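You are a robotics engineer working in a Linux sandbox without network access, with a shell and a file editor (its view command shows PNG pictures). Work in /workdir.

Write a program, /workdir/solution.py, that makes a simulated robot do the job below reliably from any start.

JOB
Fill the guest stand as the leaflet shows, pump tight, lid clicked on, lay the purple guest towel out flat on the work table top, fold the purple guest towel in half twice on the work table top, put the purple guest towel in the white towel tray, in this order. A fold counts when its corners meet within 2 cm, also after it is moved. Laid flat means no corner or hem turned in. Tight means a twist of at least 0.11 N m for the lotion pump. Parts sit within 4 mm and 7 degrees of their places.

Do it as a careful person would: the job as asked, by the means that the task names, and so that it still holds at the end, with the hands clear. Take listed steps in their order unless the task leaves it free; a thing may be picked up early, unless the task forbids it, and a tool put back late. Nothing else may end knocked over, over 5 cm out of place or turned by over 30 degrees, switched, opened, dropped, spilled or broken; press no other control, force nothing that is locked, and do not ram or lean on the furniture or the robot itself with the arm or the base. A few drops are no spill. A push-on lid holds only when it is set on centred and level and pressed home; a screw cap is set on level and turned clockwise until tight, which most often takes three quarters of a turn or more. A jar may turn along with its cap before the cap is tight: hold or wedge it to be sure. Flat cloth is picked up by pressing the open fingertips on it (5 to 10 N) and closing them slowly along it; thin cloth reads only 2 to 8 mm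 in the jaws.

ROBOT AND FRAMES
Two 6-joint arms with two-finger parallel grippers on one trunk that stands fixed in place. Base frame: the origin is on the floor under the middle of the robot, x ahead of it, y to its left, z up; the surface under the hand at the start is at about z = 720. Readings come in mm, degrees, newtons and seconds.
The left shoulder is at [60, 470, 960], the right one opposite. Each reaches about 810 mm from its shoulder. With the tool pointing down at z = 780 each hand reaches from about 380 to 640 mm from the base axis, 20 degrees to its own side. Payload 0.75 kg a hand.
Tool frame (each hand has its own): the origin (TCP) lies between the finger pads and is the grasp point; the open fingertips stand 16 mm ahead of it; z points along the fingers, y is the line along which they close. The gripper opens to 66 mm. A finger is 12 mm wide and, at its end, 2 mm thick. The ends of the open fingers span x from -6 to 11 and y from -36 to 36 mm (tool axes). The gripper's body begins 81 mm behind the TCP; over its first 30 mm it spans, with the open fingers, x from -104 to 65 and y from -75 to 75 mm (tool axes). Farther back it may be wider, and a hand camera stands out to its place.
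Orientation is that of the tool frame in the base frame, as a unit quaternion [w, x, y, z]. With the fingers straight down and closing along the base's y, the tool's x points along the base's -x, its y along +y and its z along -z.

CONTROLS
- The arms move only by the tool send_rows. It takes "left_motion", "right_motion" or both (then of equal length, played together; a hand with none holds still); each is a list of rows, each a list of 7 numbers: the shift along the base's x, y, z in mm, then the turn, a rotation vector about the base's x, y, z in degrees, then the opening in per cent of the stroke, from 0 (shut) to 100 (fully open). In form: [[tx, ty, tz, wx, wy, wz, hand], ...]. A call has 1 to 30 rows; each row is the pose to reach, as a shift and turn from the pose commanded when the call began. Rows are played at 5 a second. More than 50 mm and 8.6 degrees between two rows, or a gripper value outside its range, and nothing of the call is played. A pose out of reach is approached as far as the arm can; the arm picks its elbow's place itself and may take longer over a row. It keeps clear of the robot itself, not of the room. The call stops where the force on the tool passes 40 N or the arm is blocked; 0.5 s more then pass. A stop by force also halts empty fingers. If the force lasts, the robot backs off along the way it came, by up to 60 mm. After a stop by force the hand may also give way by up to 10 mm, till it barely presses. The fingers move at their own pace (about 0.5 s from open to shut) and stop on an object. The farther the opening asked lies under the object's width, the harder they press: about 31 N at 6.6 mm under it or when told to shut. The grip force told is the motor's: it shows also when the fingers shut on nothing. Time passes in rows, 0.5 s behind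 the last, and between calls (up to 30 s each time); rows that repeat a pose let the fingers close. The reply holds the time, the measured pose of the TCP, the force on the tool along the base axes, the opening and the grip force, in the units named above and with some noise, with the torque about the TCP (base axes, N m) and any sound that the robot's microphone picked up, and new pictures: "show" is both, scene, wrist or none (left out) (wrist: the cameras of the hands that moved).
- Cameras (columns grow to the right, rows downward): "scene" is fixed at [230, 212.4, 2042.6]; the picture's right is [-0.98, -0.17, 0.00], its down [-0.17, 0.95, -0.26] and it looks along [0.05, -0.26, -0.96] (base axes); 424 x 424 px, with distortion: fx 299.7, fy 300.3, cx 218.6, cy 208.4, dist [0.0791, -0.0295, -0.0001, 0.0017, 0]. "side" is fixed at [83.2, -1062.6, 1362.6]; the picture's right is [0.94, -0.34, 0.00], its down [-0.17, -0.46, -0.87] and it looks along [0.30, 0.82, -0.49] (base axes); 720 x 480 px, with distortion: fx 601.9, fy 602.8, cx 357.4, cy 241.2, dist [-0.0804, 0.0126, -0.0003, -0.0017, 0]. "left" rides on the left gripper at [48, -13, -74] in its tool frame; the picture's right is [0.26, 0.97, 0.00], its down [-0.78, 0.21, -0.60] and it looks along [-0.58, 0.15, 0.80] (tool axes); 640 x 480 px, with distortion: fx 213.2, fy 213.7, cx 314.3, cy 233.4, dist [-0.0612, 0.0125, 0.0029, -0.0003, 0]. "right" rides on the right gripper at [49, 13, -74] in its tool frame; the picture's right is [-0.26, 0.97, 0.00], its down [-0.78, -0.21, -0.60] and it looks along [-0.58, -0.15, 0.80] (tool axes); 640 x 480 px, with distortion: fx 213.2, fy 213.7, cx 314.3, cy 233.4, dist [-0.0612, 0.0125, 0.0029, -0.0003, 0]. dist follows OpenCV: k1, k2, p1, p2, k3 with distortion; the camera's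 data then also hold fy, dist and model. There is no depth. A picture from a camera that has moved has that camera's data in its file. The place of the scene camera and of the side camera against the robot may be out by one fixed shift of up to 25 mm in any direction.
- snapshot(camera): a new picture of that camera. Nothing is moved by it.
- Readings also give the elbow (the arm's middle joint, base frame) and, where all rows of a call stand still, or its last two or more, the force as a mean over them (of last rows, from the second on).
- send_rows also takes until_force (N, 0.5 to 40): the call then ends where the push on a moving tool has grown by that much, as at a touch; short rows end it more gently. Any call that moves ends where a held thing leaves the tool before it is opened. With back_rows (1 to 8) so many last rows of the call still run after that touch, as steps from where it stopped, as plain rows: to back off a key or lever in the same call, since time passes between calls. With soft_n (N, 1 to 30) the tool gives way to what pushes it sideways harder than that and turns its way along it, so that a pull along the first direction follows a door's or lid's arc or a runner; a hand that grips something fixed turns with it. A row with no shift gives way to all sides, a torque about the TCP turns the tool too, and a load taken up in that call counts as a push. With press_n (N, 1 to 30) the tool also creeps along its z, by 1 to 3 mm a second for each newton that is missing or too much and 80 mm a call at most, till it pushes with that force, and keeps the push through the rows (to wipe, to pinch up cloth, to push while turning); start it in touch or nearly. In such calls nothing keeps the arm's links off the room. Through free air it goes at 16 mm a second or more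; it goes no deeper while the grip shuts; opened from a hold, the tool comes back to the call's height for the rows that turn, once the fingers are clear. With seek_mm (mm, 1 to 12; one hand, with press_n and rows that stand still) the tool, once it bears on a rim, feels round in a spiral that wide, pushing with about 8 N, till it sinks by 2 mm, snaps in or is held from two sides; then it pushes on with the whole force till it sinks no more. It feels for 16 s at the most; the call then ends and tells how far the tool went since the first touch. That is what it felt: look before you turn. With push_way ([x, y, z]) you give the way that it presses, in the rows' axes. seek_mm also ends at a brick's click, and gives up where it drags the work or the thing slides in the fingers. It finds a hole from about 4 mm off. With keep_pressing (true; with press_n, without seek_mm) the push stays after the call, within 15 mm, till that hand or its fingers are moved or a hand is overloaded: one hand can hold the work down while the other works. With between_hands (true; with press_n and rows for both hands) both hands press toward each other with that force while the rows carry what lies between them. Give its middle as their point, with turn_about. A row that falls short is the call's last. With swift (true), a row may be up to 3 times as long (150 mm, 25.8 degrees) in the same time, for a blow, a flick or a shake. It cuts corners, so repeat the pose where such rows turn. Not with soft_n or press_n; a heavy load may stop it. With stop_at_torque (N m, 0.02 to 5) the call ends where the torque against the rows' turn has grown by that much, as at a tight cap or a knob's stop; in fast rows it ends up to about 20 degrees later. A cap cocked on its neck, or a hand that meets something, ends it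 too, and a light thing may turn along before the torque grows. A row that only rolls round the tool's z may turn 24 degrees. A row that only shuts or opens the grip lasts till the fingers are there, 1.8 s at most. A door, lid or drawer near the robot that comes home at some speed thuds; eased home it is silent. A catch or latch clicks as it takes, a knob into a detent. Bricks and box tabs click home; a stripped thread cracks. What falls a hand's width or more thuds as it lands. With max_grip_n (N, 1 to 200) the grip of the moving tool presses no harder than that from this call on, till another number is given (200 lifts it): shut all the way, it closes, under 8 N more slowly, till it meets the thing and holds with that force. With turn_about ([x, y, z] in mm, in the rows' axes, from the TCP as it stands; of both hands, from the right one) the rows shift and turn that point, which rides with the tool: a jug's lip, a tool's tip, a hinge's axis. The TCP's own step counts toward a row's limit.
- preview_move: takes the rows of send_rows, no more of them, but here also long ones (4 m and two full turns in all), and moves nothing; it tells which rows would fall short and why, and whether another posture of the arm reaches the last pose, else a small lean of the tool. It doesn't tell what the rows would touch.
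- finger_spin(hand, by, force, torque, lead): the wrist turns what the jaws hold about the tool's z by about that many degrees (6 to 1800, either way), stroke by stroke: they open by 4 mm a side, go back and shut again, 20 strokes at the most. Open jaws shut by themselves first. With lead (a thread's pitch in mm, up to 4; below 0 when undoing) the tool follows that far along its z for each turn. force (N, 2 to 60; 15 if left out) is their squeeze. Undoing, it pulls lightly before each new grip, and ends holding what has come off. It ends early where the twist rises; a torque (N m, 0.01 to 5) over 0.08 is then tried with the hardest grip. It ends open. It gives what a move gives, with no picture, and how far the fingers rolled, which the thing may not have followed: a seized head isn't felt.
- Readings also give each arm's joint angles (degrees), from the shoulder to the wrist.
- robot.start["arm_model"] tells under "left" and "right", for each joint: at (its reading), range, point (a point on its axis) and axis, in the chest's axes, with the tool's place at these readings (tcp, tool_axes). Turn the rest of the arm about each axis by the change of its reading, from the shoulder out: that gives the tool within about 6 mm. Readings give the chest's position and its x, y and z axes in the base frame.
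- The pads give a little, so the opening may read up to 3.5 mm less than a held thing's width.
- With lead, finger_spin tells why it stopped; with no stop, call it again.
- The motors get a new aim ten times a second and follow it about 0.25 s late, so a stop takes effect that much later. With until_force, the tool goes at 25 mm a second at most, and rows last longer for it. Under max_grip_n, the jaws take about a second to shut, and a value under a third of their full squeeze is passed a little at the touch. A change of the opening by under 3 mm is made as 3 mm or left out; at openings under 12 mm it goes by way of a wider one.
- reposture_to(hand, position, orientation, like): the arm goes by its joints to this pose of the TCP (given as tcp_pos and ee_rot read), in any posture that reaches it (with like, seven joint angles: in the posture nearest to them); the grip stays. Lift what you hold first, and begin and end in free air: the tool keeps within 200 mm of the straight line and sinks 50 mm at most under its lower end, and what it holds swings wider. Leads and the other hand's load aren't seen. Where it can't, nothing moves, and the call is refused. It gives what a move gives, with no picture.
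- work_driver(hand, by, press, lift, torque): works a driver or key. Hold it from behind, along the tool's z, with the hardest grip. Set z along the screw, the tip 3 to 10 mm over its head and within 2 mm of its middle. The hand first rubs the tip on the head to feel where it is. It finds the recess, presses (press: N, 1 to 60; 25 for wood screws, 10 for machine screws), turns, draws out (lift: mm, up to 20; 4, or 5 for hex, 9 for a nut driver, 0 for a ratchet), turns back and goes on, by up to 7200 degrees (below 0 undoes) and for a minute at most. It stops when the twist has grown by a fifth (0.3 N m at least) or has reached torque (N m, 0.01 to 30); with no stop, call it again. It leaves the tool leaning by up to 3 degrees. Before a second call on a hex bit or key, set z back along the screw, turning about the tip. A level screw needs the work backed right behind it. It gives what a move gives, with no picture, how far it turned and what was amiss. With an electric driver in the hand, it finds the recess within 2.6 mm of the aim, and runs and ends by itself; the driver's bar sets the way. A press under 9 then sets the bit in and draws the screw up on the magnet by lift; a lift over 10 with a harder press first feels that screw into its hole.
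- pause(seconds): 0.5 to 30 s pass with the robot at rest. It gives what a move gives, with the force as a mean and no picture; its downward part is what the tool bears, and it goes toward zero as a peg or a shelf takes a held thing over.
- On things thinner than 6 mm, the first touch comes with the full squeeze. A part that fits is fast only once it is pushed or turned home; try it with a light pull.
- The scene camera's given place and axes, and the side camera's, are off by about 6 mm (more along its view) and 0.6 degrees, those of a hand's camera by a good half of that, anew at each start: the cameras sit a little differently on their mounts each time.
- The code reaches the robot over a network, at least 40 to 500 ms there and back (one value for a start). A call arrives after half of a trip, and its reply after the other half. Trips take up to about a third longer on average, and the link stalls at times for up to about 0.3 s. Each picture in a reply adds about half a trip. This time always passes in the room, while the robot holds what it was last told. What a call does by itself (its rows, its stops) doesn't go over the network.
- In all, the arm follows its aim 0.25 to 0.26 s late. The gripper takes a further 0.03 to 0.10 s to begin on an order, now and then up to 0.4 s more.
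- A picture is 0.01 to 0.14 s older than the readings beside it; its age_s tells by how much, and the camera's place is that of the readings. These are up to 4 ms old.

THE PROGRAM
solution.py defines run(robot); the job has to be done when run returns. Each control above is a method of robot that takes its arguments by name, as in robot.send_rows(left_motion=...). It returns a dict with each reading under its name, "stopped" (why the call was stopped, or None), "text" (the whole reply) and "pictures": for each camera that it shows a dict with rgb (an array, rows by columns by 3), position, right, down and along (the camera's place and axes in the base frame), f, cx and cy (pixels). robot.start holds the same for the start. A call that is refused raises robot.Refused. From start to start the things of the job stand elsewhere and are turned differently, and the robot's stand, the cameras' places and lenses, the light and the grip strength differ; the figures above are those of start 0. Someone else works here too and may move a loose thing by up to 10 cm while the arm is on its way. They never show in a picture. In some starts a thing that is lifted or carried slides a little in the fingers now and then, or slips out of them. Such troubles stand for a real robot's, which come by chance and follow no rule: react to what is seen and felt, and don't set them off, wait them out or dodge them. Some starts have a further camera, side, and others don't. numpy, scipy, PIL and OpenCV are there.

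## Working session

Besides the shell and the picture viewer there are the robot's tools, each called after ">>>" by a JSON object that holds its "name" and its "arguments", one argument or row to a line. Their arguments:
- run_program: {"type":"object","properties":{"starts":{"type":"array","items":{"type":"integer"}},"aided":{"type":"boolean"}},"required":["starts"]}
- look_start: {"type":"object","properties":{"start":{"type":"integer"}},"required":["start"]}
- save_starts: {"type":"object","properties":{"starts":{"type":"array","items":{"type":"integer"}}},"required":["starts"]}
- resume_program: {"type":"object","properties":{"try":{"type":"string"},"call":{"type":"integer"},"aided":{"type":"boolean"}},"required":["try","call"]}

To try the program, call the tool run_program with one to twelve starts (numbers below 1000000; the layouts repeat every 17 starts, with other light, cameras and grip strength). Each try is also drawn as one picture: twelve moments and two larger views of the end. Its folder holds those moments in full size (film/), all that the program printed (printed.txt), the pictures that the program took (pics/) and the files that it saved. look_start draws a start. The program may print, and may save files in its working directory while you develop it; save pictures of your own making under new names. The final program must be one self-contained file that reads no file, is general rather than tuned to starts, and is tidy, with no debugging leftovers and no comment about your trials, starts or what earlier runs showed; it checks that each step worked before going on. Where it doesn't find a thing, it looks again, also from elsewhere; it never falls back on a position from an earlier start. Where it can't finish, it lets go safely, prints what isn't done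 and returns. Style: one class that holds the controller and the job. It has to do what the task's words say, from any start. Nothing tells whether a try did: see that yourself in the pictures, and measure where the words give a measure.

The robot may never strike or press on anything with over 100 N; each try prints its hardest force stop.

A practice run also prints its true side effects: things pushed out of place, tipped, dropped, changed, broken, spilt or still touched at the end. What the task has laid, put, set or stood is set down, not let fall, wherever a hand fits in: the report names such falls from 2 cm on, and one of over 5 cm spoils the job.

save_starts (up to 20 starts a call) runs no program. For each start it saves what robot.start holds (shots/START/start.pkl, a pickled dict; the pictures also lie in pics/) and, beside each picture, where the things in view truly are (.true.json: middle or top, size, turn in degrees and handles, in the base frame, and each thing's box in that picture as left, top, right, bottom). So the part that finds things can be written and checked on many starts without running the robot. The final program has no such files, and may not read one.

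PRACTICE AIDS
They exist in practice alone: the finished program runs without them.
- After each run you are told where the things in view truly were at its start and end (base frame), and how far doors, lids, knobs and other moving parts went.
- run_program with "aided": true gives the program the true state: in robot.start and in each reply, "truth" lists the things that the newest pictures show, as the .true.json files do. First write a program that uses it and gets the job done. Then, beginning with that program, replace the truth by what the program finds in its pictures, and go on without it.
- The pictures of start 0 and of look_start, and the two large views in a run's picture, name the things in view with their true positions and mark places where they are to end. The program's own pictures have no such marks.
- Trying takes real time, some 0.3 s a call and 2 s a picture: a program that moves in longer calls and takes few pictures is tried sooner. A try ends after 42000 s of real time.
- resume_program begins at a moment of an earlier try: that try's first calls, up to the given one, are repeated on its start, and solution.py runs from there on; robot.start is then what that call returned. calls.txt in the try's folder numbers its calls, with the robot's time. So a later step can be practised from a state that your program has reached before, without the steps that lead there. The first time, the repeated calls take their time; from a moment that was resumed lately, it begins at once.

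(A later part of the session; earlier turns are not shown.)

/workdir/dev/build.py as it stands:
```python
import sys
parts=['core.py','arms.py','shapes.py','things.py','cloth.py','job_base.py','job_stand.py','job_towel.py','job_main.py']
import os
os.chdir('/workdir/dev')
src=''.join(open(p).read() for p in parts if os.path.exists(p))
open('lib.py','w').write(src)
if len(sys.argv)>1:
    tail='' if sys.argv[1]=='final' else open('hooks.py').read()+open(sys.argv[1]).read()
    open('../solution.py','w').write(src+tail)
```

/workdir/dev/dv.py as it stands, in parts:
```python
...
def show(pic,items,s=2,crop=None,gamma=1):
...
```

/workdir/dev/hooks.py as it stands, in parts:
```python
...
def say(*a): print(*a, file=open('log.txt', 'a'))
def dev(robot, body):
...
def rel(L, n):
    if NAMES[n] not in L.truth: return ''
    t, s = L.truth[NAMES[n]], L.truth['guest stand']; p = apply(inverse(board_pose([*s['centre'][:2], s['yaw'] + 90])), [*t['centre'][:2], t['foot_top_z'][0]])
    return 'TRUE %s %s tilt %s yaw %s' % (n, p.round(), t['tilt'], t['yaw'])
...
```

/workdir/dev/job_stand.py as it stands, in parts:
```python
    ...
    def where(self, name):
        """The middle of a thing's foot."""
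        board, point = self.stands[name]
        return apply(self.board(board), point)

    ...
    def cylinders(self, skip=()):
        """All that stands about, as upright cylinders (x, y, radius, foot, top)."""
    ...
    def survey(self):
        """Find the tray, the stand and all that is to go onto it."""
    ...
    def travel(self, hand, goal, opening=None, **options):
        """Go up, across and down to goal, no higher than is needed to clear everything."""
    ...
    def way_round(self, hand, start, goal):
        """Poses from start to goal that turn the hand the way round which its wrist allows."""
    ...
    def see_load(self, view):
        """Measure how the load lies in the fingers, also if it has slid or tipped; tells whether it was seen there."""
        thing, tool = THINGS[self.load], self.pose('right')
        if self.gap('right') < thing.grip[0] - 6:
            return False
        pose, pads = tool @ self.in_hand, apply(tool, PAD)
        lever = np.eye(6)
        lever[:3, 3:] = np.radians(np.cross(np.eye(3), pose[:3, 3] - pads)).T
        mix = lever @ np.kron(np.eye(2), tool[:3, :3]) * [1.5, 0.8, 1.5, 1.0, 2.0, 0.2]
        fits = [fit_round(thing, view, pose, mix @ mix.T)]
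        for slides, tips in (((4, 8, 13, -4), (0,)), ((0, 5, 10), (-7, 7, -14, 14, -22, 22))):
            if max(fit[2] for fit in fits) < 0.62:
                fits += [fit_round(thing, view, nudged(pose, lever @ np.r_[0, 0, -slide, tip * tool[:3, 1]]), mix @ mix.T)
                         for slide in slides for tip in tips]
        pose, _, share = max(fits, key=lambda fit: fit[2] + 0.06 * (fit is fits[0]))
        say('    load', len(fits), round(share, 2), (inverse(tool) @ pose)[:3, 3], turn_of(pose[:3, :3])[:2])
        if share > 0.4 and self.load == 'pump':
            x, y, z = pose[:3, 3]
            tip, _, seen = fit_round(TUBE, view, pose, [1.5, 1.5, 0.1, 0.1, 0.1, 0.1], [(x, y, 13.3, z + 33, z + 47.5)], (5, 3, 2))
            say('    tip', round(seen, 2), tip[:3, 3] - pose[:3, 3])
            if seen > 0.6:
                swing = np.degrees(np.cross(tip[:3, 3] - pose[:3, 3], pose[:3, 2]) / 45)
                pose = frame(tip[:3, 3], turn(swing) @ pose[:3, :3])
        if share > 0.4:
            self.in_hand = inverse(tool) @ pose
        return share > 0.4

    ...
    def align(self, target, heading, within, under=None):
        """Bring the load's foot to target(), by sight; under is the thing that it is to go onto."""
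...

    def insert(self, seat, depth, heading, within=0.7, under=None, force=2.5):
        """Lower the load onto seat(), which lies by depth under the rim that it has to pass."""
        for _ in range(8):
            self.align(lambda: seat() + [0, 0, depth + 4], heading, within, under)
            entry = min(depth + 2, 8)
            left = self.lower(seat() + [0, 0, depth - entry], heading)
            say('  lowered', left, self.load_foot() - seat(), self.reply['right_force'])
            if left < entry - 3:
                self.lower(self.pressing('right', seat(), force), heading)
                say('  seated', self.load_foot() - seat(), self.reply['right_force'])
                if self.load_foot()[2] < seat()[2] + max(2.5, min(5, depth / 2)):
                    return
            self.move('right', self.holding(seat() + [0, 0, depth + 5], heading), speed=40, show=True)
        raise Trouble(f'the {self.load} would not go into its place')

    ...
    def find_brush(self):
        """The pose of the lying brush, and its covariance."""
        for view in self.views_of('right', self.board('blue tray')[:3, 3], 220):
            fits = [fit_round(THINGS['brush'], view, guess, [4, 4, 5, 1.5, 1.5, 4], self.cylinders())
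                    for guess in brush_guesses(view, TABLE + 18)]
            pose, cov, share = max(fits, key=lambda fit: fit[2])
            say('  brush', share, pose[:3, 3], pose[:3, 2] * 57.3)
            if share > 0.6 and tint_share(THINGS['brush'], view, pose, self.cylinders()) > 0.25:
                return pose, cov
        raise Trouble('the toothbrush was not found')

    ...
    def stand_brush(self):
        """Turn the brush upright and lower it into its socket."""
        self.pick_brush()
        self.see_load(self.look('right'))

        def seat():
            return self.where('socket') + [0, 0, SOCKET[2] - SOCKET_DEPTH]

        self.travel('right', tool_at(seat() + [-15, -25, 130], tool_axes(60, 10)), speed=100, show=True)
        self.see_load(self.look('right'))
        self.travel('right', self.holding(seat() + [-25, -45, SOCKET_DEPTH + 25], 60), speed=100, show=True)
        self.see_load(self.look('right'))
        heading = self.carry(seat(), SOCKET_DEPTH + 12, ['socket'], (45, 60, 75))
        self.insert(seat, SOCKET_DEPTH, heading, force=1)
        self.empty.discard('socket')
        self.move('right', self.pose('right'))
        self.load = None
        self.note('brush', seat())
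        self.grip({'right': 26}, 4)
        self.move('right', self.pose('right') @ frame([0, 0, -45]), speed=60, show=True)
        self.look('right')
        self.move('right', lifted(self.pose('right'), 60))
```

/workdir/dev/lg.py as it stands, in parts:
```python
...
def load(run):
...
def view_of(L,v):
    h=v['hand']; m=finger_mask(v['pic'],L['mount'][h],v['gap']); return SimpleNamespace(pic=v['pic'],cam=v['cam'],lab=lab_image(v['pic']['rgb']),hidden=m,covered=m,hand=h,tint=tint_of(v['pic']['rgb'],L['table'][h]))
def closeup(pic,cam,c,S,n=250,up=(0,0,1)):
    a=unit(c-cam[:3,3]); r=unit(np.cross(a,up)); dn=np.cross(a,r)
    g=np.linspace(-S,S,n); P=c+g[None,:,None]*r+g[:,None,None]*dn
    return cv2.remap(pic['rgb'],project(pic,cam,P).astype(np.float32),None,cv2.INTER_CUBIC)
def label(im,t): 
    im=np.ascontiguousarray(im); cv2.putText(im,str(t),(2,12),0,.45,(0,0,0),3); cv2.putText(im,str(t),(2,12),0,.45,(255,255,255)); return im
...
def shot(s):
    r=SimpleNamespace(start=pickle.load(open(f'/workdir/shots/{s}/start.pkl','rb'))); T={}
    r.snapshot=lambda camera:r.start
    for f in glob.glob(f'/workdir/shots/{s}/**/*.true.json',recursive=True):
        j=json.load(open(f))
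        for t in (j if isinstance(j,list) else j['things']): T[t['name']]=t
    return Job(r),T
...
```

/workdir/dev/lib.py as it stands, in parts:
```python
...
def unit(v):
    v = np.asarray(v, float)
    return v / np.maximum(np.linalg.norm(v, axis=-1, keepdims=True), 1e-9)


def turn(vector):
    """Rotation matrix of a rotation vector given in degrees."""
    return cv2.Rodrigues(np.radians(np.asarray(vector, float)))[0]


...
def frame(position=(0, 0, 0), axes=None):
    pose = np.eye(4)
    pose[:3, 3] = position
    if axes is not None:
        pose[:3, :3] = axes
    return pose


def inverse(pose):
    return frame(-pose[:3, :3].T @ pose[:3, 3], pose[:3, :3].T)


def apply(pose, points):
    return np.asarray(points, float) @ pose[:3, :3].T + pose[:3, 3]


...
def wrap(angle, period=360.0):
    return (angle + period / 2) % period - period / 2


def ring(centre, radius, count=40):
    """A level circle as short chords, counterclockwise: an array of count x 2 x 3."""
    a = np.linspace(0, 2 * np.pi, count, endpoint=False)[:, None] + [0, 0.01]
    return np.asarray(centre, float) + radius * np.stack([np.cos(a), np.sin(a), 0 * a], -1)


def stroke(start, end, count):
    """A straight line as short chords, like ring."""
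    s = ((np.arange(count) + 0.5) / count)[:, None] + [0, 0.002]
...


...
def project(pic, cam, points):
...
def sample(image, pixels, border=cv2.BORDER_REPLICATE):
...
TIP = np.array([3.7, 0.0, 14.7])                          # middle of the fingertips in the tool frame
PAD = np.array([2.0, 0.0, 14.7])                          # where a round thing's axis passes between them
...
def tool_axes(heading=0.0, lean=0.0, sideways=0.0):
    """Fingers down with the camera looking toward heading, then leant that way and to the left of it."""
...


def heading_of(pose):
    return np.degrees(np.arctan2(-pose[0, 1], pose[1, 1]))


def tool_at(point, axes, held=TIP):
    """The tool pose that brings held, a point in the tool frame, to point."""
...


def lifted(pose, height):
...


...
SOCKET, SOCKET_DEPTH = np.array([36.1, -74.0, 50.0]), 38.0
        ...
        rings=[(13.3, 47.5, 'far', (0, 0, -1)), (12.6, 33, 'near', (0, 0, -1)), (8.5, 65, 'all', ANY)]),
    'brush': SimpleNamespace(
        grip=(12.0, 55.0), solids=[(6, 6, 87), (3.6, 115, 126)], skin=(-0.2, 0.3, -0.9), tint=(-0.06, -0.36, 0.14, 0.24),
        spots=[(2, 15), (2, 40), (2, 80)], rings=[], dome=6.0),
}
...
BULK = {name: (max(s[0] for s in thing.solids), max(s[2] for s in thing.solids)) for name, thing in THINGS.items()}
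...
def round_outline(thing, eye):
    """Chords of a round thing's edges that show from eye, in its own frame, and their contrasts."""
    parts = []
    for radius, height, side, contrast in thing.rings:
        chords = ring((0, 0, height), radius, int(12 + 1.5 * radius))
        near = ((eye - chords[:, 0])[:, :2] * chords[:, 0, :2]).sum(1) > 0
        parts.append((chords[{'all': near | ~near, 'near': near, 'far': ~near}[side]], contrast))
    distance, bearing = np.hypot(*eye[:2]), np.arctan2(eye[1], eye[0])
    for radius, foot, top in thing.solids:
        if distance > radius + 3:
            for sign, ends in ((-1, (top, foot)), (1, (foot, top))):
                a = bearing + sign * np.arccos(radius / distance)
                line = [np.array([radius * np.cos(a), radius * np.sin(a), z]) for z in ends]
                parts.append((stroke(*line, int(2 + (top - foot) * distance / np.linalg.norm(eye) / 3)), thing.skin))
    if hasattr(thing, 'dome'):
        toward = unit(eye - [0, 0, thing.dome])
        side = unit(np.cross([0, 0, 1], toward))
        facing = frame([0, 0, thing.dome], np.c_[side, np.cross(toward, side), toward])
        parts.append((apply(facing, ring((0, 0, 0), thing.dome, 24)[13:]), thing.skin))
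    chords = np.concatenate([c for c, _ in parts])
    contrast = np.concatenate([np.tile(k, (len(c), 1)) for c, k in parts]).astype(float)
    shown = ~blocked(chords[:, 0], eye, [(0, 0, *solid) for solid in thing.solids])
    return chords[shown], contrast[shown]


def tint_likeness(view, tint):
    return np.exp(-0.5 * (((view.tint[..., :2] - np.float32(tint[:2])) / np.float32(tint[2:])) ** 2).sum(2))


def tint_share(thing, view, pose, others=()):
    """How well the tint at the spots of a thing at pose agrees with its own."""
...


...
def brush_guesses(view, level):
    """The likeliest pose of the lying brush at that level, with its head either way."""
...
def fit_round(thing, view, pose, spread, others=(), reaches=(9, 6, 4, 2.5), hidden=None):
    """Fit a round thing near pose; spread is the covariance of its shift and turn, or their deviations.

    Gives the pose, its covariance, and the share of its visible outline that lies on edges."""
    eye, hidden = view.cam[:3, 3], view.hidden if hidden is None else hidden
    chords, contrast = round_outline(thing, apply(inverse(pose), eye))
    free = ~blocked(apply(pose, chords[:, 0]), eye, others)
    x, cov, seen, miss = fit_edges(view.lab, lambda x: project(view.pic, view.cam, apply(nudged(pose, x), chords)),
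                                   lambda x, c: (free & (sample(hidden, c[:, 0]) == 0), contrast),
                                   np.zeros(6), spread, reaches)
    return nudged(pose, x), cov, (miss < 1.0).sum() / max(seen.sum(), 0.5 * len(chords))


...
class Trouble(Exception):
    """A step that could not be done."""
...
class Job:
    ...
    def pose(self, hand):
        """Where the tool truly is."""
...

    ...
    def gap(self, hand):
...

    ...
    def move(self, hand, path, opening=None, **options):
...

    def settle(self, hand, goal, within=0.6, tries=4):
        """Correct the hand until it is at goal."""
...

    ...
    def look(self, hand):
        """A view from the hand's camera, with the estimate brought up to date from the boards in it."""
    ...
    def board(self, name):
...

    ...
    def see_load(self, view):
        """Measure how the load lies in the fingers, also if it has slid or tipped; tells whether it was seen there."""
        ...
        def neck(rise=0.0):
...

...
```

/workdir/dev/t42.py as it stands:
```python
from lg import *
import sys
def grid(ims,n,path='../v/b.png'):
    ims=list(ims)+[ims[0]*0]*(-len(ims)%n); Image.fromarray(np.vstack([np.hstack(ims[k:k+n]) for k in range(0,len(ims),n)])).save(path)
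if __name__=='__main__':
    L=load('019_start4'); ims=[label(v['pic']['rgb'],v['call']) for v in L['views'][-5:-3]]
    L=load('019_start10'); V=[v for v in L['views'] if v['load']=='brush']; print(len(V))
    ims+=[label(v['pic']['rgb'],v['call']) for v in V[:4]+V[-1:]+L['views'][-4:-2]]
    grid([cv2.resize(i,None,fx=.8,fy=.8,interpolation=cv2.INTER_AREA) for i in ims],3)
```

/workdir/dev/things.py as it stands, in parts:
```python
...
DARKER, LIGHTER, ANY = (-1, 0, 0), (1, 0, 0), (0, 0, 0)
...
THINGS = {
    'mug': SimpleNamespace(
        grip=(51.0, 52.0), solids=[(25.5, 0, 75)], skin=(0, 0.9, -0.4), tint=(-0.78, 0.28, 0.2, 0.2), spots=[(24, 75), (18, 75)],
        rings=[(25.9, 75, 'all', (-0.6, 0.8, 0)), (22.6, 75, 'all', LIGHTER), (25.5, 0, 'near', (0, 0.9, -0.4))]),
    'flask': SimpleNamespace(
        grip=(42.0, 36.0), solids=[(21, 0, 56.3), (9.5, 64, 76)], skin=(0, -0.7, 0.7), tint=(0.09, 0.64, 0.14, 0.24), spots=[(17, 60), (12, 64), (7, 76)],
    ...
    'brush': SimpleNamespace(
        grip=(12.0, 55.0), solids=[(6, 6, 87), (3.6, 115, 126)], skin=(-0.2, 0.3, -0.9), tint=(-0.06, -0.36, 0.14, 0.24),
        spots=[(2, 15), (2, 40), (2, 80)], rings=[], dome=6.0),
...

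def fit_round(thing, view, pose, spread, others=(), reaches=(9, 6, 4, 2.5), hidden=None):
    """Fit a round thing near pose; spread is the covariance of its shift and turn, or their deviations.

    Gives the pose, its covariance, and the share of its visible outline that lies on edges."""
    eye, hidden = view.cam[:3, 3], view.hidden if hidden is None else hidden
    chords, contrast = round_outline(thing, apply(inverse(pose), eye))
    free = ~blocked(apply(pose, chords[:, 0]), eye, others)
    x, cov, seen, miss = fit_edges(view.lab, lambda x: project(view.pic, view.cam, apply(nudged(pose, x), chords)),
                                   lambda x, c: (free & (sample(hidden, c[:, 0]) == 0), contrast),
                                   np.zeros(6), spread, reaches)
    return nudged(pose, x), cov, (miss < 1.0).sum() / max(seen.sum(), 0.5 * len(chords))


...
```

View /workdir/v/b.png

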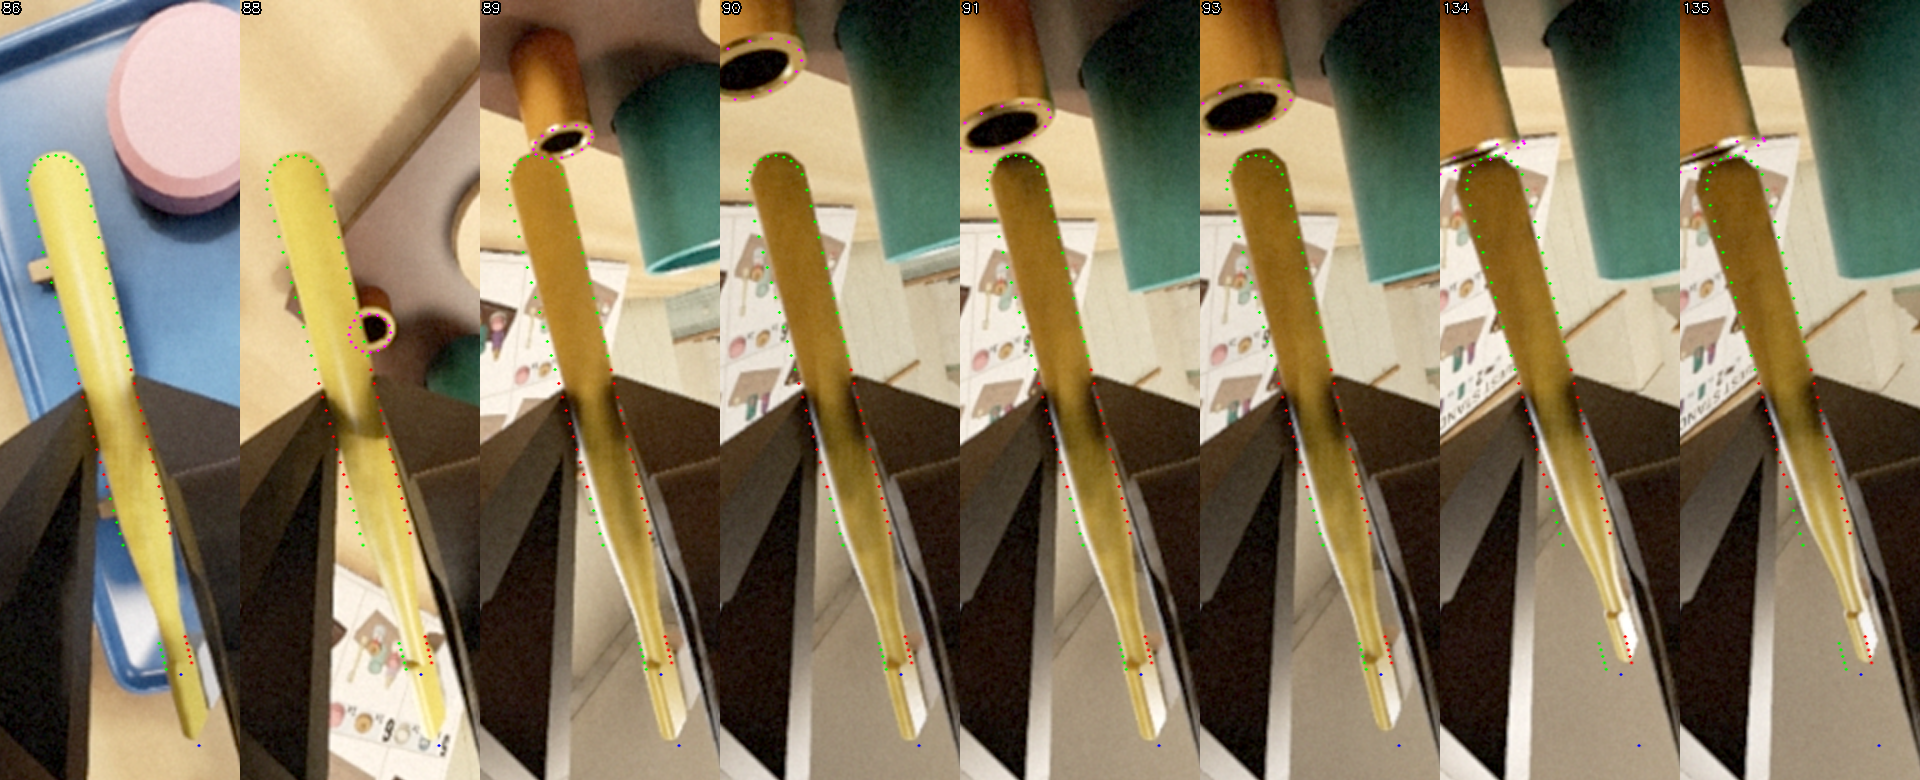

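```bash
cd /workdir/dev; tail -9 ../runs/019_start10/log.txt | cut -c1-200; python3 - <<'E'
s=open('things.py').read()
s=s.replace("skin=(-0.2, 0.3, -0.9), tint=(-0.06, -0.36, 0.14, 0.24)","skin=ANY, tint=(-0.06, -0.36, 0.14, 0.24)")
s=s.replace("""def fit_round(""","""def brush_ends(view, poses):
    \"\"\"For each pose, how plainly the yellow of the brush stops at both of its ends.\"\"\"
    steps = np.array([[0, 0, s] for s in (-4, -2.5, -1, 1.5, 3, 4.5, 159, 157, 155, 151, 149, 147)])
    blue = sample(view.tint[..., 1], project(view.pic, view.cam, np.array([apply(pose, steps) for pose in poses])))
    outside, inside = blue.reshape(-1, 2, 2, 3).mean(3).transpose(2, 0, 1)
    return np.tanh((outside - inside) / 0.5).sum(1)


def fit_round(""")
open('things.py','w').write(s)
E
python3 build.py; cat > t43.py <<'E'
from t42 import *
L=load('019_start10'); V=[v for v in L['views'] if v['load']=='brush']
T=THINGS['brush']; ih=V[0]['in_hand']; ims=[]
for v in V[::2]:
    w=view_of(L,v); tool=v['pose']
    G=[(sl,pv) for sl in np.arange(-14,15,1.) for pv in np.arange(-26,27,1.)]
    g=frame([3,0,7]); P=[tool@g@frame(axes=turn([0,pv,0]))@inverse(g)@ih@frame([0,0,sl]) for sl,pv in G]
    sc=brush_ends(w,P)-0.008*np.abs(G).sum(1); k=sc.argmax(); pose=P[k]
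    mix=np.kron(np.eye(2),tool[:3,:3])*[1,.7,1.5,.3,.7,.7]
    p,c,sh=fit_round(T,w,pose,mix@mix.T); print(v['call'],np.array(G[k]),round(sc[k],2),round(sh,2),(inverse(tool)@pose)[:3,3],(inverse(tool)@p)[:3,3],(inverse(tool)@p)[:3,2]*57.3)
E
python3 t43.py
cat > t44.py <<'E'
from t42 import *
L=load('019_start10'); ims=[]
for v in L['views'][-3:]:
    c=apply(v['boards']['stand'],SOCKET+[0,0,103]); im=closeup(v['pic'],v['cam'],c,35,350,up=-v['cam'][:3,1]); ims.append(label(im,round(heading_of(v['pose']))))
ims.append(L['views'][-1]['pic']['rgb'][:350,100:550]); Image.fromarray(np.hstack(ims)).save('../v/b.png')
E
python3 t44.py
```

```text
    load 23 0.56 [52.2  0.5 15.2] [0.2 0.1]
    load 1 0.65 [52.2  0.5 15.2] [0.2 0.3]
  aligned 5 [-1.3  0.5 -1.7]
  lowered 0.8133909198370475 [ 0.8  1.3 30.8] [-2.0, 0.6, -0.7]
  seated [1.7 1.  3.9] [-3.6, 1.3, 1.4]
TRUE brush [ 36. -70.  10.] tilt 0 yaw 84.0
{'name': 'guest toothbrush', 'centre': [631.0, -458.0, 808.0], 'size': [20.0, 12.0, 155.0], 'yaw': 84.0, 'tilt': 0, 'foot_top_z': [730.0, 885.0]}
{'name': 'guest toothbrush', 'centre': [631.0, -458.0, 808.0], 'size': [20.0, 12.0, 155.0], 'yaw': 84.0, 'tilt': 0, 'foot_top_z': [730.0, 885.0]}
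{'name': 'guest toothbrush', 'centre': [631.0, -458.0, 808.0], 'size': [20.0, 12.0, 155.0], 'yaw': 84.0, 'tilt': 0, 'foot_top_z': [730.0, 885.0]}
86 [-1.  0.] 1.63 0.98 [54.8  -0.   27.11] [54.45  0.54 27.77] [-53.86   0.09 -19.55]
89 [1. 6.] 1.16 0.53 [54.68 -0.   21.1 ] [54.23  0.74 21.47] [-55.59  -0.3  -13.89]
91 [ 3. 17.] 1.2 0.46 [54.42  0.   10.87] [54.5   0.3  10.91] [-57.22   0.39  -2.95]
94 [ 6. 22.] 1.11 0.43 [51.56  0.    6.48] [51.74  0.18  6.59] [-57.27  -0.01   1.99]
96 [ 5. 22.] 1.18 0.46 [52.56 -0.    6.45] [52.08  0.58  6.73] [-57.27  -0.2    1.91]
98 [ 5. 22.] 1.05 0.53 [52.56  0.    6.45] [52.38  0.7   6.78] [-57.27  -0.21   1.92]
102 [1. 0.] 0.98 0.87 [52.92  0.   26.42] [53.01  0.4  27.3 ] [-53.89   0.02 -19.47]
104 [ 5. 23.] 1.03 0.43 [52.54 -0.    5.58] [52.79  0.26  5.54] [-57.21   0.56   3.09]
106 [ 6. 23.] 1.06 0.53 [51.55 -0.    5.64] [51.36  0.45  5.99] [-57.22   0.38   3.08]
110 [-9. 24.] 1.45 0.63 [66.48  0.    3.74] [66.28  0.12  4.12] [-57.14   0.57   4.2 ]
112 [-14.  22.] 1.27 0.56 [71.55 -0.    5.78] [71.45  0.41  5.75] [-57.27  -0.01   1.93]
114 [6. 2.] 0.85 0.57 [48.81 -0.   23.12] [48.63 -0.31 23.31] [-54.52   0.33 -17.62]
119 [2. 0.] 0.87 0.48 [51.98  0.   26.08] [51.66 -0.5  26.04] [-53.86   0.23 -19.56]
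121 [1. 0.] 0.91 0.52 [52.92  0.   26.42] [53.69 -0.44 26.31] [-53.85   0.12 -19.58]
123 [1. 0.] 0.92 0.53 [52.92  0.   26.42] [53.42 -0.44 26.41] [-53.85   0.1  -19.58]
130 [ 4. 17.] 1.01 0.67 [53.42  0.   10.82] [53.53  0.15 11.54] [-57.23   0.3   -2.82]
132 [1. 0.] 0.97 0.5 [52.92  0.   26.42] [53.57 -0.39 26.38] [-53.85   0.11 -19.59]
134 [ 0. -1.] 0.96 0.49 [53.51  0.   27.65] [53.65 -0.38 27.72] [-53.51   0.06 -20.5 ]
```

View /workdir/v/b.png

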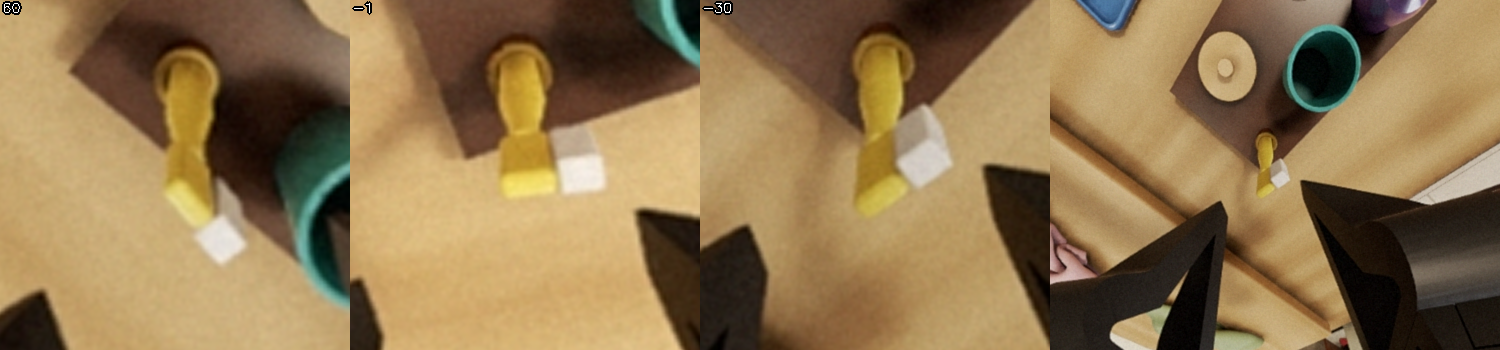

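```bash
cd /workdir/dev; python3 - <<'E'
s=open('things.py').read()
a=s.index("def brush_ends("); b=s.index("def fit_round(")
s=s[:a]+'''def bristle_bearing(view, foot):
    """Which way the bristles of the standing brush point, and how plainly they show."""
    white = [(x, y, z) for x in (7, 10, 13) for y in (-2.5, 2.5) for z in (135, 143, 151)]
    yellow = [(x, y, z) for x in (-4, 0, 4) for y in (-1.5, 1.5) for z in (135, 145, 154)]
    shifts = np.array([(x, y, 0) for x in range(-4, 5) for y in range(-4, 5)])
    found = []
    for angle in range(-180, 180, 3):
        points = apply(frame(foot, turn([0, 0, angle])), [white, yellow]) + shifts[:, None, None]
        blue = sample(view.tint[..., 1].clip(-0.4, 0.3), project(view.pic, view.cam, points)).mean(2)
        found.append(((blue[:, 0] - blue[:, 1] - 0.003 * np.linalg.norm(shifts, axis=1)).max(), angle))
    return max(found)[::-1]


'''+s[b:]
a=s.index("    if hasattr(thing, 'dome'):"); b=s.index("    chords = np.concatenate([c for c, _ in parts])\n    contrast")
s=s[:a]+s[b:]
s=s.replace("""def tint_likeness(""",'''def brush_outline(eye):
    """Like round_outline, for the brush's handle and neck."""
    toward = unit(eye - [0, 0, 6])
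    side = unit(np.cross([0, 0, 1], toward))
    profile = [(6, 6), (6, 50), (6, 87), (3.6, 115), (3.6, 126)]
    ends = [[sign * radius * side + [0, 0, z] for radius, z in profile][::sign] for sign in (-1, 1)]
    chords = [stroke(a, b, int(np.linalg.norm(b - a) / 3)) for line in ends for a, b in zip(line, line[1:])]
    dome = apply(frame([0, 0, 6], np.c_[side, np.cross(toward, side), toward]), ring((0, 0, 0), 6, 36)[19:])
    chords = np.concatenate(chords + [dome])
    return chords, np.zeros((len(chords), 3))


def tint_likeness(''')
s=s.replace("""    'brush': SimpleNamespace(
        grip=(12.0, 55.0), solids=[(6, 6, 87), (3.6, 115, 126)], skin=ANY, tint=(-0.06, -0.36, 0.14, 0.24),
        spots=[(2, 15), (2, 40), (2, 80)], rings=[], dome=6.0),""","""    'brush': SimpleNamespace(grip=(12.0, 55.0), solids=[(6, 0, 155)], tint=(-0.08, -0.36, 0.14, 0.24)),""")
s=s.replace("""    chords, contrast = round_outline(thing, apply(inverse(pose), eye))
""","""    local = apply(inverse(pose), eye)
    chords, contrast = brush_outline(local) if thing is THINGS['brush'] else round_outline(thing, local)
""")
open('things.py','w').write(s)
E
python3 build.py; cat > t43.py <<'E'
from t42 import *
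import lib; lib.say=lambda *a: print(*a,end=' ')
L=load('019_start10'); V=[v for v in L['views'] if v['load']=='brush']
J,_=shot(10); J.in_hand=V[0]['in_hand']; J.load='brush'
for k,v in enumerate(V):
    w=view_of(L,v); J.pose=lambda h:v['pose']; J.gap=lambda h:10.2
    if k<8 or k%4==0: J.see_load(w); print(v['call'],J.in_hand[:3,2]*57.3)
for v in L['views'][-3:]: print(bristle_bearing(view_of(L,v),apply(v['boards']['stand'],SOCKET-[0,0,39.5])))
L=load('019_start4')
for v in L['views'][-5:]:
    w=view_of(L,v); print([round(fit_round(THINGS['brush'],w,g,[4,4,5,1.5,1.5,4])[2],2) for g in brush_guesses(w,738)])
E
python3 t43.py
```

```text
    load 1 0.98 [54.43  0.58 27.47] [70.97 69.04] 86 [-54.     0.06 -19.18]
    load 1 0.97 [54.35  0.59 28.13] [-32.59  55.65] 88 [-53.84   0.01 -19.62]
    load 1 0.98 [54.52  0.47 30.13] [-0.38  0.8 ] 89 [-53.61  -0.07 -20.22]
    load 1 0.98 [54.5   0.36 31.43] [ 3.99 -6.66] 90 [-53.48  -0.14 -20.58]
    load 1 1.0 [54.45  0.31 31.98] [ 3.96 -5.86] 91 [-53.46  -0.18 -20.61]
    load 1 1.0 [55.06  0.67 31.95] [ 3.82 -6.45] 93 [-53.45  -0.48 -20.64]
    load 1 0.95 [54.97  0.65 31.71] [ 3.66 -5.31] 94 [-53.58  -0.5  -20.29]
    load 1 0.98 [54.96  0.66 31.48] [ 3.33 -5.05] 95 [-53.72  -0.54 -19.92]
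    load 1 0.95 [55.28  0.9  31.22] [ 4.06 -5.45] 96 [-53.76  -0.73 -19.81]
    load 1 0.72 [55.51  0.28 29.53] [  5.86 -10.02] 102 [-54.44  -0.36 -17.87]
    load 1 0.82 [56.45 -0.01 27.97] [ 4.36 -7.52] 106 [-55.1   -0.06 -15.71]
    load 23 0.7 [59.2   0.07 15.76] [0.43 0.2 ] 112 [-57.2   -0.13  -3.34]
    load 1 0.72 [58.98  0.05 15.27] [ 0.68 -1.04] 119 [-57.23  -0.11  -2.9 ]
    load 1 0.7 [59.22  0.06 15.1 ] [ 0.9  -0.47] 123 [-57.23  -0.12  -2.83]
    load 1 0.78 [58.78  0.06 15.13] [ 0.16 -0.18] 132 [-57.23  -0.11  -2.78]
(78, np.float64(0.4819442428563473))
(78, np.float64(0.6193460437017764))
(78, np.float64(0.5761196823120117))
[np.float64(0.59), np.float64(1.0)]
[np.float64(0.52), np.float64(1.0)]
[np.float64(0.59), np.float64(0.86)]
[np.float64(0.54), np.float64(1.0)]
[np.float64(0.64), np.float64(0.99)]
```

```bash
cd /workdir/dev; python3 - <<'E'
s=open('job_stand.py').read()
s=s.replace("""        fits = [fit_round(thing, view, pose, mix @ mix.T)]
""","""        fits = [fit_round(thing, view, pose, mix @ mix.T * (0.05 if self.load == 'brush' else 1))]
""")
s=s.replace("""            if share > 0.6 and tint_share(THINGS['brush'], view, pose, self.cylinders()) > 0.25:""","""            if share > 0.75:""")
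s=s.replace("""    def insert(self, seat, depth, heading, within=0.7, under=None, force=2.5):
        \"\"\"Lower the load onto seat(), which lies by depth under the rim that it has to pass.\"\"\"
        for _ in range(8):
            self.align(""","""    def insert(self, place, depth, heading, within=0.7, under=None, force=2.5, probe=0.0):
        \"\"\"Lower the load onto place(), which lies by depth under the rim that it has to pass.

        Where the camera tells the distance poorly, further tries lie by probe nearer and farther.\"\"\"
        for shift in (0, 0, 1, -1, 2, -2, 0, 0):
            def seat():
                return place() + shift * probe * turn([0, 0, heading])[:, 0]

            self.align(""")
s=s.replace("self.insert(seat, SOCKET_DEPTH, heading, force=1)","self.insert(seat, SOCKET_DEPTH, heading, force=0, probe=2.5)")
s=s.replace("""        self.move('right', self.pose('right') @ frame([0, 0, -45]), speed=60, show=True)
        self.look('right')
        self.move('right', lifted(self.pose('right'), 60))
""","""        back = self.pose('right') @ frame([0, 0, -45])
        self.move('right', [back, lifted(back, 120), tool_at(seat() + [-20, -35, 200], tool_axes(heading), PAD)], speed=100)

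    def face_bristles(self):
        \"\"\"Turn the standing brush by its flat head until the bristles point as in the leaflet.\"\"\"
        def at(heading, rise, ahead=0.0):
            return tool_at(self.where('brush') + [0, 0, BULK['brush'][1] + rise], tool_axes(heading), TIP + [ahead, 0, 0])

        for turns in range(4):
            self.travel('right', at(0, 30), 30, show=True)
            bearing, plain = bristle_bearing(self.look('right'), self.where('brush'))
            wanted = heading_of(self.board('stand')) - 90
            say('  bristles', bearing, plain, wanted, rel(self.robot, 'brush'))
            if plain < 0.2:
                raise Trouble('the toothbrush does not stand in its socket')
            if turns and abs(wrap(bearing - wanted)) < 12:
                return
            start, end, ahead = (wrap(bearing + 180), wanted + 180, 1.8) if abs(bearing) > 40 else (bearing, wanted, -2.5)
            self.move('right', self.way_round('right', self.pose('right'), at(start, 10, ahead)) + [at(start, -11, ahead)], speed=60)
            self.settle('right', at(start, -11, ahead), 1.2)
            self.grip({'right': 0}, 6)
            say('  gap', self.gap('right'))
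            self.move('right', [at(heading, -10, ahead) for heading in np.linspace(start, end, int(2 + abs(end - start) / 10))])
            self.settle('right', at(end, -10.5, ahead), 1.0)
            self.grip({'right': 26}, 5)
            self.move('right', at(end, 20, ahead), speed=60)
        raise Trouble('the toothbrush could not be turned')
""")
open('job_stand.py','w').write(s)
E
cat > e3.py <<'E'
def body(J, L):
    J.survey()
    for f, a, n in ((J.seat, ['mug'], 'mug'), (J.seat, ['flask'], 'flask'), (J.set_pump, [], 'pump'), (J.stand_brush, [], 'brush'), (J.face_bristles, [], 'brush'), (J.park, ['lid'], 'lid'), (J.seat, ['pot'], 'pot'), (J.seat, ['dish'], 'dish'), (J.close_pot, [], 'lid'), (J.lay_soap, [], 'soap')):
        say('==', n, len(L.log)); f(*a); say(rel(L, n))
def run(robot): dev(robot, body)
E
python3 build.py e3.py
```

```text
(no output)
```

>>> {"name": "run_program", "arguments": {
  "starts": [4,10],
  "aided": true
}}

```text
start 4: the program ran to its end; ended at 320 s after 145 calls; force stops 1, the hardest at 44 N; side effects: none; picture: runs/020_start4/film.png
truly, at the start (base frame, mm): guest stand middle [460.0, -390.0, 745.0], turned -90.0 degrees; round soap dish middle [309.0, -333.0, 739.0], turned -85.0 degrees; round rose soap middle [244.0, -338.0, 736.0], turned -85.0 degrees; tooth mug middle [316.0, -406.0, 763.0], turned -85.0 degrees; guest toothbrush middle [217.0, -432.0, 736.0], turned 5.0 degrees; lotion flask middle [250.0, -395.0, 763.0], turned -85.0 degrees; cotton wool pot middle [260.0, -455.0, 745.0], turned -85.0 degrees; lotion pump middle [314.0, -488.0, 759.0], turned -85.0 degrees; wooden pot lid middle [428.0, -442.0, 756.0], turned -90.0 degrees; purple guest towel middle [376.0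, -70.0, 739.0], its own corners [[294.0, 19.0, 724.0], [369.0, -93.0, 723.0], [294.0, -180.0, 723.0], [506.0, -42.0, 723.0]], 30% lying open; work table top top [550.0, -38.0, 720.0], turned -90.0 degrees; guest towel tray top [352.0, 260.0, 725.0], turned -85.0 degrees; toiletries tray middle [268.0, -412.0, 745.0], turned -85.0 degrees; white towel tray middle [352.0, 260.0, 735.0], turned -85.0 degrees
truly, at the end (base frame, mm): guest stand middle [460.0, -390.0, 745.0], turned -90.0 degrees; round soap dish middle [309.0, -333.0, 739.0], turned -85.0 degrees; round rose soap middle [244.0, -338.0, 736.0], turned -85.0 degrees; tooth mug middle [489.0, -392.0, 768.0], turned -85.0 degrees; guest toothbrush middle [498.0, -471.0, 807.0], turned -92.0 degrees; lotion flask middle [490.0, -319.0, 768.0], turned 9.0 degrees; cotton wool pot middle [254.0, -480.0, 745.0], turned -105.0 degrees; lotion pump middle [494.0, -316.0, 799.0], turned 134.0 degrees; wooden pot lid middle [428.0, -442.0, 756.0], turned -90.0 degrees; purple guest towel middle [376.0, -70.0, 739.0], its own corners [[294.0, 19.0, 724.0], [369.0, -93.0, 723.0], [294.0, -180.0, 723.0], [506.0, -42.0, 723.0]], 30% lying open; work table top top [550.0, -38.0, 720.0], turned -90.0 degrees; guest towel tray top [352.0, 260.0, 725.0], turned -85.0 degrees; toiletries tray middle [268.0, -412.0, 745.0], turned -85.0 degrees; white towel tray middle [352.0, 260.0, 735.0], turned -85.0 degrees; damp guest towel middle [402.0, -822.0, 775.0], its own corners [[493.0, -791.0, 763.0], [394.0, -736.0, 763.0], [244.0, -914.0, 763.0], [499.0, -928.0, 764.0]], 49% lying open; wet flannel middle [697.0, -780.0, 775.0], its own corners [[823.0, -762.0, 763.0], [736.0, -758.0, 763.0], [550.0, -811.0, 763.0],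 [743.0, -874.0, 763.0]], 49% lying open
CRASH Trouble('the toothbrush could not be turned')

start 10: the program ran to its end; ended at 377 s after 191 calls; force stops 0; side effects: guest lid is still touched; picture: runs/020_start10/film.png
truly, at the start (base frame, mm): guest stand middle [589.0, -392.0, 745.0], turned -87.0 degrees; round soap dish middle [425.0, -315.0, 739.0], turned -90.0 degrees; round rose soap middle [360.0, -315.0, 736.0], turned -90.0 degrees; tooth mug middle [426.0, -388.0, 763.0], turned -90.0 degrees; guest toothbrush middle [325.0, -406.0, 736.0], turned 0.0 degrees; lotion flask middle [361.0, -372.0, 763.0], turned -90.0 degrees; cotton wool pot middle [366.0, -433.0, 745.0], turned -90.0 degrees; lotion pump middle [418.0, -470.0, 759.0], turned -90.0 degrees; wooden pot lid middle [559.0, -445.0, 756.0], turned -87.0 degrees; purple guest towel middle [476.0, -70.0, 739.0], its own corners [[394.0, 19.0, 724.0], [469.0, -93.0, 723.0], [394.0, -180.0, 723.0], [606.0, -42.0, 723.0]], 30% lying open; work table top top [650.0, -38.0, 720.0], turned -90.0 degrees; guest towel tray top [466.0, 252.0, 725.0], turned -73.0 degrees; toiletries tray middle [378.0, -390.0, 745.0], turned -90.0 degrees; white towel tray middle [466.0, 252.0, 735.0], turned -73.0 degrees
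truly, at the end (base frame, mm): guest stand middle [588.0, -392.0, 745.0], turned -87.0 degrees; round soap dish middle [553.0, -352.0, 744.0], turned -100.0 degrees; round rose soap middle [360.0, -315.0, 736.0], turned -90.0 degrees; tooth mug middle [617.0, -394.0, 768.0], turned -95.0 degrees; guest toothbrush middle [629.0, -468.0, 807.0], turned -87.0 degrees; lotion flask middle [614.0, -319.0, 768.0], turned -59.0 degrees; cotton wool pot middle [559.0, -445.0, 750.0], turned -30.0 degrees; lotion pump middle [618.0, -316.0, 800.0], turned 129.0 degrees; wooden pot lid middle [559.0, -445.0, 783.0], turned -91.0 degrees; purple guest towel middle [476.0, -70.0, 739.0], its own corners [[394.0, 19.0, 724.0], [469.0, -93.0, 723.0], [394.0, -180.0, 723.0], [606.0, -42.0, 723.0]], 30% lying open; work table top top [650.0, -38.0, 720.0], turned -90.0 degrees; guest towel tray top [466.0, 252.0, 725.0], turned -73.0 degrees; toiletries tray middle [378.0, -390.0, 745.0], turned -90.0 degrees; damp guest towel middle [502.0, -822.0, 775.0], its own corners [[593.0, -791.0, 763.0], [494.0, -736.0, 763.0], [344.0, -914.0, 763.0], [599.0, -928.0, 764.0]], 49% lying open; guest stand leaflet middle [929.0, -254.0, 853.0], turned -91.0 degrees; wet flannel middle [797.0, -780.0, 775.0], its own corners [[923.0, -762.0, 763.0], [836.0, -758.0, 763.0], [650.0, -811.0, 763.0], [843.0, -874.0, 763.0]], 49% lying open
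CRASH Trouble('the lid would not click on')
```

```bash
cd /workdir/dev; for r in 020_start4 020_start10; do sed -n '/== brush/,$p' ../runs/$r/log.txt | grep -v '^  File\|^    [a-z~].*(\|~~' | cut -c1-170 | head -90; done; python3 - <<'E'
import pickle
L=pickle.load(open('../runs/020_start4/log.pkl','rb'))
for k,l in enumerate(L['log']):
    r=l['reply']
    if r.get('stopped'): print(k,r['stopped'],r['right_tcp_pos'],r['right_force'])
E
```

```text
== brush 64
  brush 0.989247311827957 [ 207.9 -351.4  738.1] [  5.  -57.1  -0.2]
    load 1 0.7 [ 2.3  0.  35.6] [-0.1 -0.2]
    load 1 0.72 [ 2.3  0.  35.6] [ 0.1 -0.4]
  aligned 1 [1.4 0.1 1.3]
  parked 2.9977643393458493
  brush 1.0 [ 208.6 -353.1  739.7] [  5.3 -57.1  -0.2]
  brush 0.9864864864864865 [ 209.4 -353.1  740.1] [  5.2 -57.1  -0.4]
  brush 0.946236559139785 [ 210.2 -353.5  740.7] [  4.9 -57.1  -0.6]
  closed 10.4 [54.1  0.1 24.8] [54.7  0.  25.8]
    load 1 0.84 [54.   0.1 24.9] [65.8 72.5]
    load 1 0.99 [53.9  0.1 24.8] [-17.9  64.9]
    load 1 0.97 [53.9  0.  24.8] [-1.1 -0.3]
    load 1 0.96 [53.8  0.1 24.8] [ 0.  -0.1]
    load 1 0.99 [53.9  0.1 24.9] [ 0.3 -0.1]
    load 1 0.97 [53.9  0.1 24.9] [0. 0.]
    load 1 0.97 [53.8  0.1 25. ] [ 0.1 -0.1]
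  aligned 3 [ 0.3  0.5 -0.9]
  lowered -0.5301431115298101 [ 0.1 -1.2 29.5] [0.7, -1.3, -2.9]
  seated [ 0.3 -0.6 -0.5] [0.3, -0.7, -3.3]
TRUE brush [ 35. -70.  10.] tilt 0 yaw 124.0
== brush 96
  bristles 111 0.4510684021504169 -89.52923275758263 TRUE brush [ 35. -70.  10.] tilt 0 yaw 124.0
  gap 3.7
  bristles -75 0.5118716375413428 -89.52529018856782 TRUE brush [ 37. -81.   9.] tilt 3 yaw -90.0
  gap 3.7
  bristles -9 0.25427092332406315 -89.52123608699834 TRUE brush [ 35. -82.   9.] tilt 4 yaw -90.0
  gap 10.0
  bristles 165 0.26214036508231264 -89.52278814928559 TRUE brush [ 29. -74.   9.] tilt 3 yaw -176.0
  gap 4.1
Traceback (most recent call last):
<run_path>.Trouble: the toothbrush could not be turned

== brush 64
  brush 1.0 [ 321.5 -327.8  740.2] [ -1.9 -57.3  -0.4]
    load 1 0.69 [ 2.  -0.3 35.1] [-0.6 -0.5]
    load 1 0.68 [ 2.  -0.3 35. ] [-0.2  0. ]
  aligned 1 [ 1.1 -0.8  0.4]
  parked 3.984878272446622
  brush 1.0 [ 321.4 -327.4  739.9] [ -1.9 -57.3  -0.2]
  brush 1.0 [ 321.6 -328.   740.4] [ -1.8 -57.3  -0.6]
  brush 1.0 [ 321.6 -328.6  741.2] [ -1.9 -57.3  -1.2]
  closed 10.6 [55.2  0.2 25.6] [54.7  0.  25.8]
    load 1 1.0 [55.3  0.2 25.7] [71.7 68.9]
    load 1 0.95 [55.4  0.1 25.6] [-32.4  55.9]
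    load 1 0.98 [55.5  0.1 25.7] [-0.5  0.5]
    load 1 1.0 [55.5  0.2 25.9] [ 0.3 -0. ]
    load 1 0.97 [55.4  0.2 26. ] [ 0.5 -0. ]
    load 1 1.0 [55.5  0.2 26.1] [-0.1 -0.3]
    load 1 0.98 [55.5  0.2 26.1] [ 0.1 -0. ]
  aligned 3 [ 0.1 -0.  -0. ]
  lowered -0.628027781245919 [-0.9 -0.1 29.4] [-2.1, 1.5, -0.9]
  seated [-0.9 -0.7 -0.9] [-3.3, 0.7, 0.5]
TRUE brush [ 36. -71.  10.] tilt 1 yaw 89.0
== brush 99
  bristles 84 0.5467865324020386 -88.29486555986934 TRUE brush [ 36. -71.  10.] tilt 1 yaw 89.0
  gap 3.8
  bristles -84 0.578955892086029 -88.48856613153211 TRUE brush [ 37. -78.  10.] tilt 0 yaw -87.0
TRUE brush [ 37. -78.  10.] tilt 0 yaw -87.0
== lid 115
    load 1 0.91 [ 4.5 -0.2 28.8] [-0.6  0.6]
    load 1 0.98 [ 4.4 -0.2 28.9] [-0.2  0.3]
  aligned 1 [-1.5 -0.3 -1. ]
  parked 3.0711328191101757
TRUE lid [-230.  -41.    5.] tilt 0 yaw -118.0
== pot 127
    load 1 0.8 [ 7.  -0.  38.7] [ 0.7 -1.8]
    load 1 0.85 [ 6.7 -0.1 38.9] [0.4 0.3]
    load 1 0.85 [ 6.7 -0.2 38.9] [-0.1  0. ]
    load 1 0.85 [ 6.8 -0.2 38.9] [-0.2  0. ]
    load 1 0.86 [ 6.8 -0.2 38.9] [-0.   0.3]
    load 1 0.86 [ 6.8 -0.1 38.8] [-0.   0.1]
  aligned 5 [0.9 0.4 1.1]
  lowered -0.7531306938681155 [-0.2  0.6  5.2] [-3.1, 0.1, -1.7]
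  seated [-0.1  0.7 -0.3] [-1.3, -0.4, 5.1]
check (array([ 553.3, -451.5,  730.2]), np.float64(0.7213114754098361)) [ 554.1 -451.8  730. ]
TRUE pot [-33. -51.  10.] tilt 0 yaw -29.0
== dish 144
    load 1 0.87 [ 2.6 -0.2 30.5] [-0.3 -1. ]
    load 1 0.89 [ 2.5 -0.1 30.5] [ 0.2 -0. ]
    load 1 0.86 [ 2.4 -0.2 30.6] [-0.2 -0.1]
    load 1 0.85 [ 2.4 -0.1 30.6] [ 0.3 -0. ]
  aligned 3 [-0.   0.2 -0.4]
  lowered -2.7418811454924708 [-0.8 -0.7  3.3] [-0.4, -0.4, -2.7]
  seated [-0.2 -0.4 -0.4] [-6.9, -1.6, 0.6]
check (array([ 550.1, -358. ,  730.1]), np.float64(0.9459459459459459)) [ 550.  -357.9  730. ]
TRUE dish [-33.  42.  10.] tilt 0 yaw -100.0
== lid 160
    load 1 0.93 [ 4.7 -0.  28. ] [ 0.4 -0. ]
    under 0.0 [-0.8 -0.7 -0. ]
    load 1 0.98 [ 4.8 -0.1 27.9] [0.1 0.1]
    under 0.0 [4.7 1.5 0. ]
    load 1 0.98 [ 5.  -0.  27.7] [0.1 0.2]
    under 0.0 [ 1.1 -0.5  0. ]
    load 1 0.98 [ 5.  -0.  27.6] [-0.3 -0.1]
    under 0.0 [4.6 2.1 0. ]
  aligned 3 [-0.1 -0.7  1.8]
    load 1 0.98 [ 5.3  0.1 27.5] [-0.1  0.7]
    under 0.0 [4.7 1.4 0. ]
  aligned 0 [-0.2 -0.3  1.8]
    load 1 0.95 [ 6.1  0.1 27.4] [-0.8  2.1]
    under 0.0 [5.1 1.7 0. ]
    load 1 0.86 [ 6.1  0.1 27.4] [-0.3  0.2]
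    under 0.0 [5.5 2.1 0. ]
    load 1 0.95 [ 6.   0.1 27.5] [-0.1 -0. ]
    under 0.0 [5.5 1.9 0. ]
    load 1 0.95 [ 6.1  0.1 27.5] [-0.1  0. ]
    under 0.0 [4.  0.3 0. ]
  aligned 3 [-0.1  0.  -1. ]
    load 1 0.9 [ 6.7  0.  27.2] [-0.6  1.7]
    under 0.0 [5.6 2.2 0.1]
    load 1 0.83 [ 7.  -0.  27.4] [-0.5  0.8]
    under 0.0 [3.9 0.5 0. ]
    load 1 0.95 [ 7.  -0.  27.6] [-0.1  0.2]
    under 0.0 [2.1 1.1 0. ]
  aligned 2 [ 0.3  0.5 -0.4]
Traceback (most recent call last):
<run_path>.Trouble: the lid would not click on

129 stopped in row 4 (right hand): the force on the tool passed its limit at 44 N (the readings are from after the stop); the commanded pose is now the measured one [501.0, -464.3, 899.7] [-3.2, 0.2, 5.5]
```

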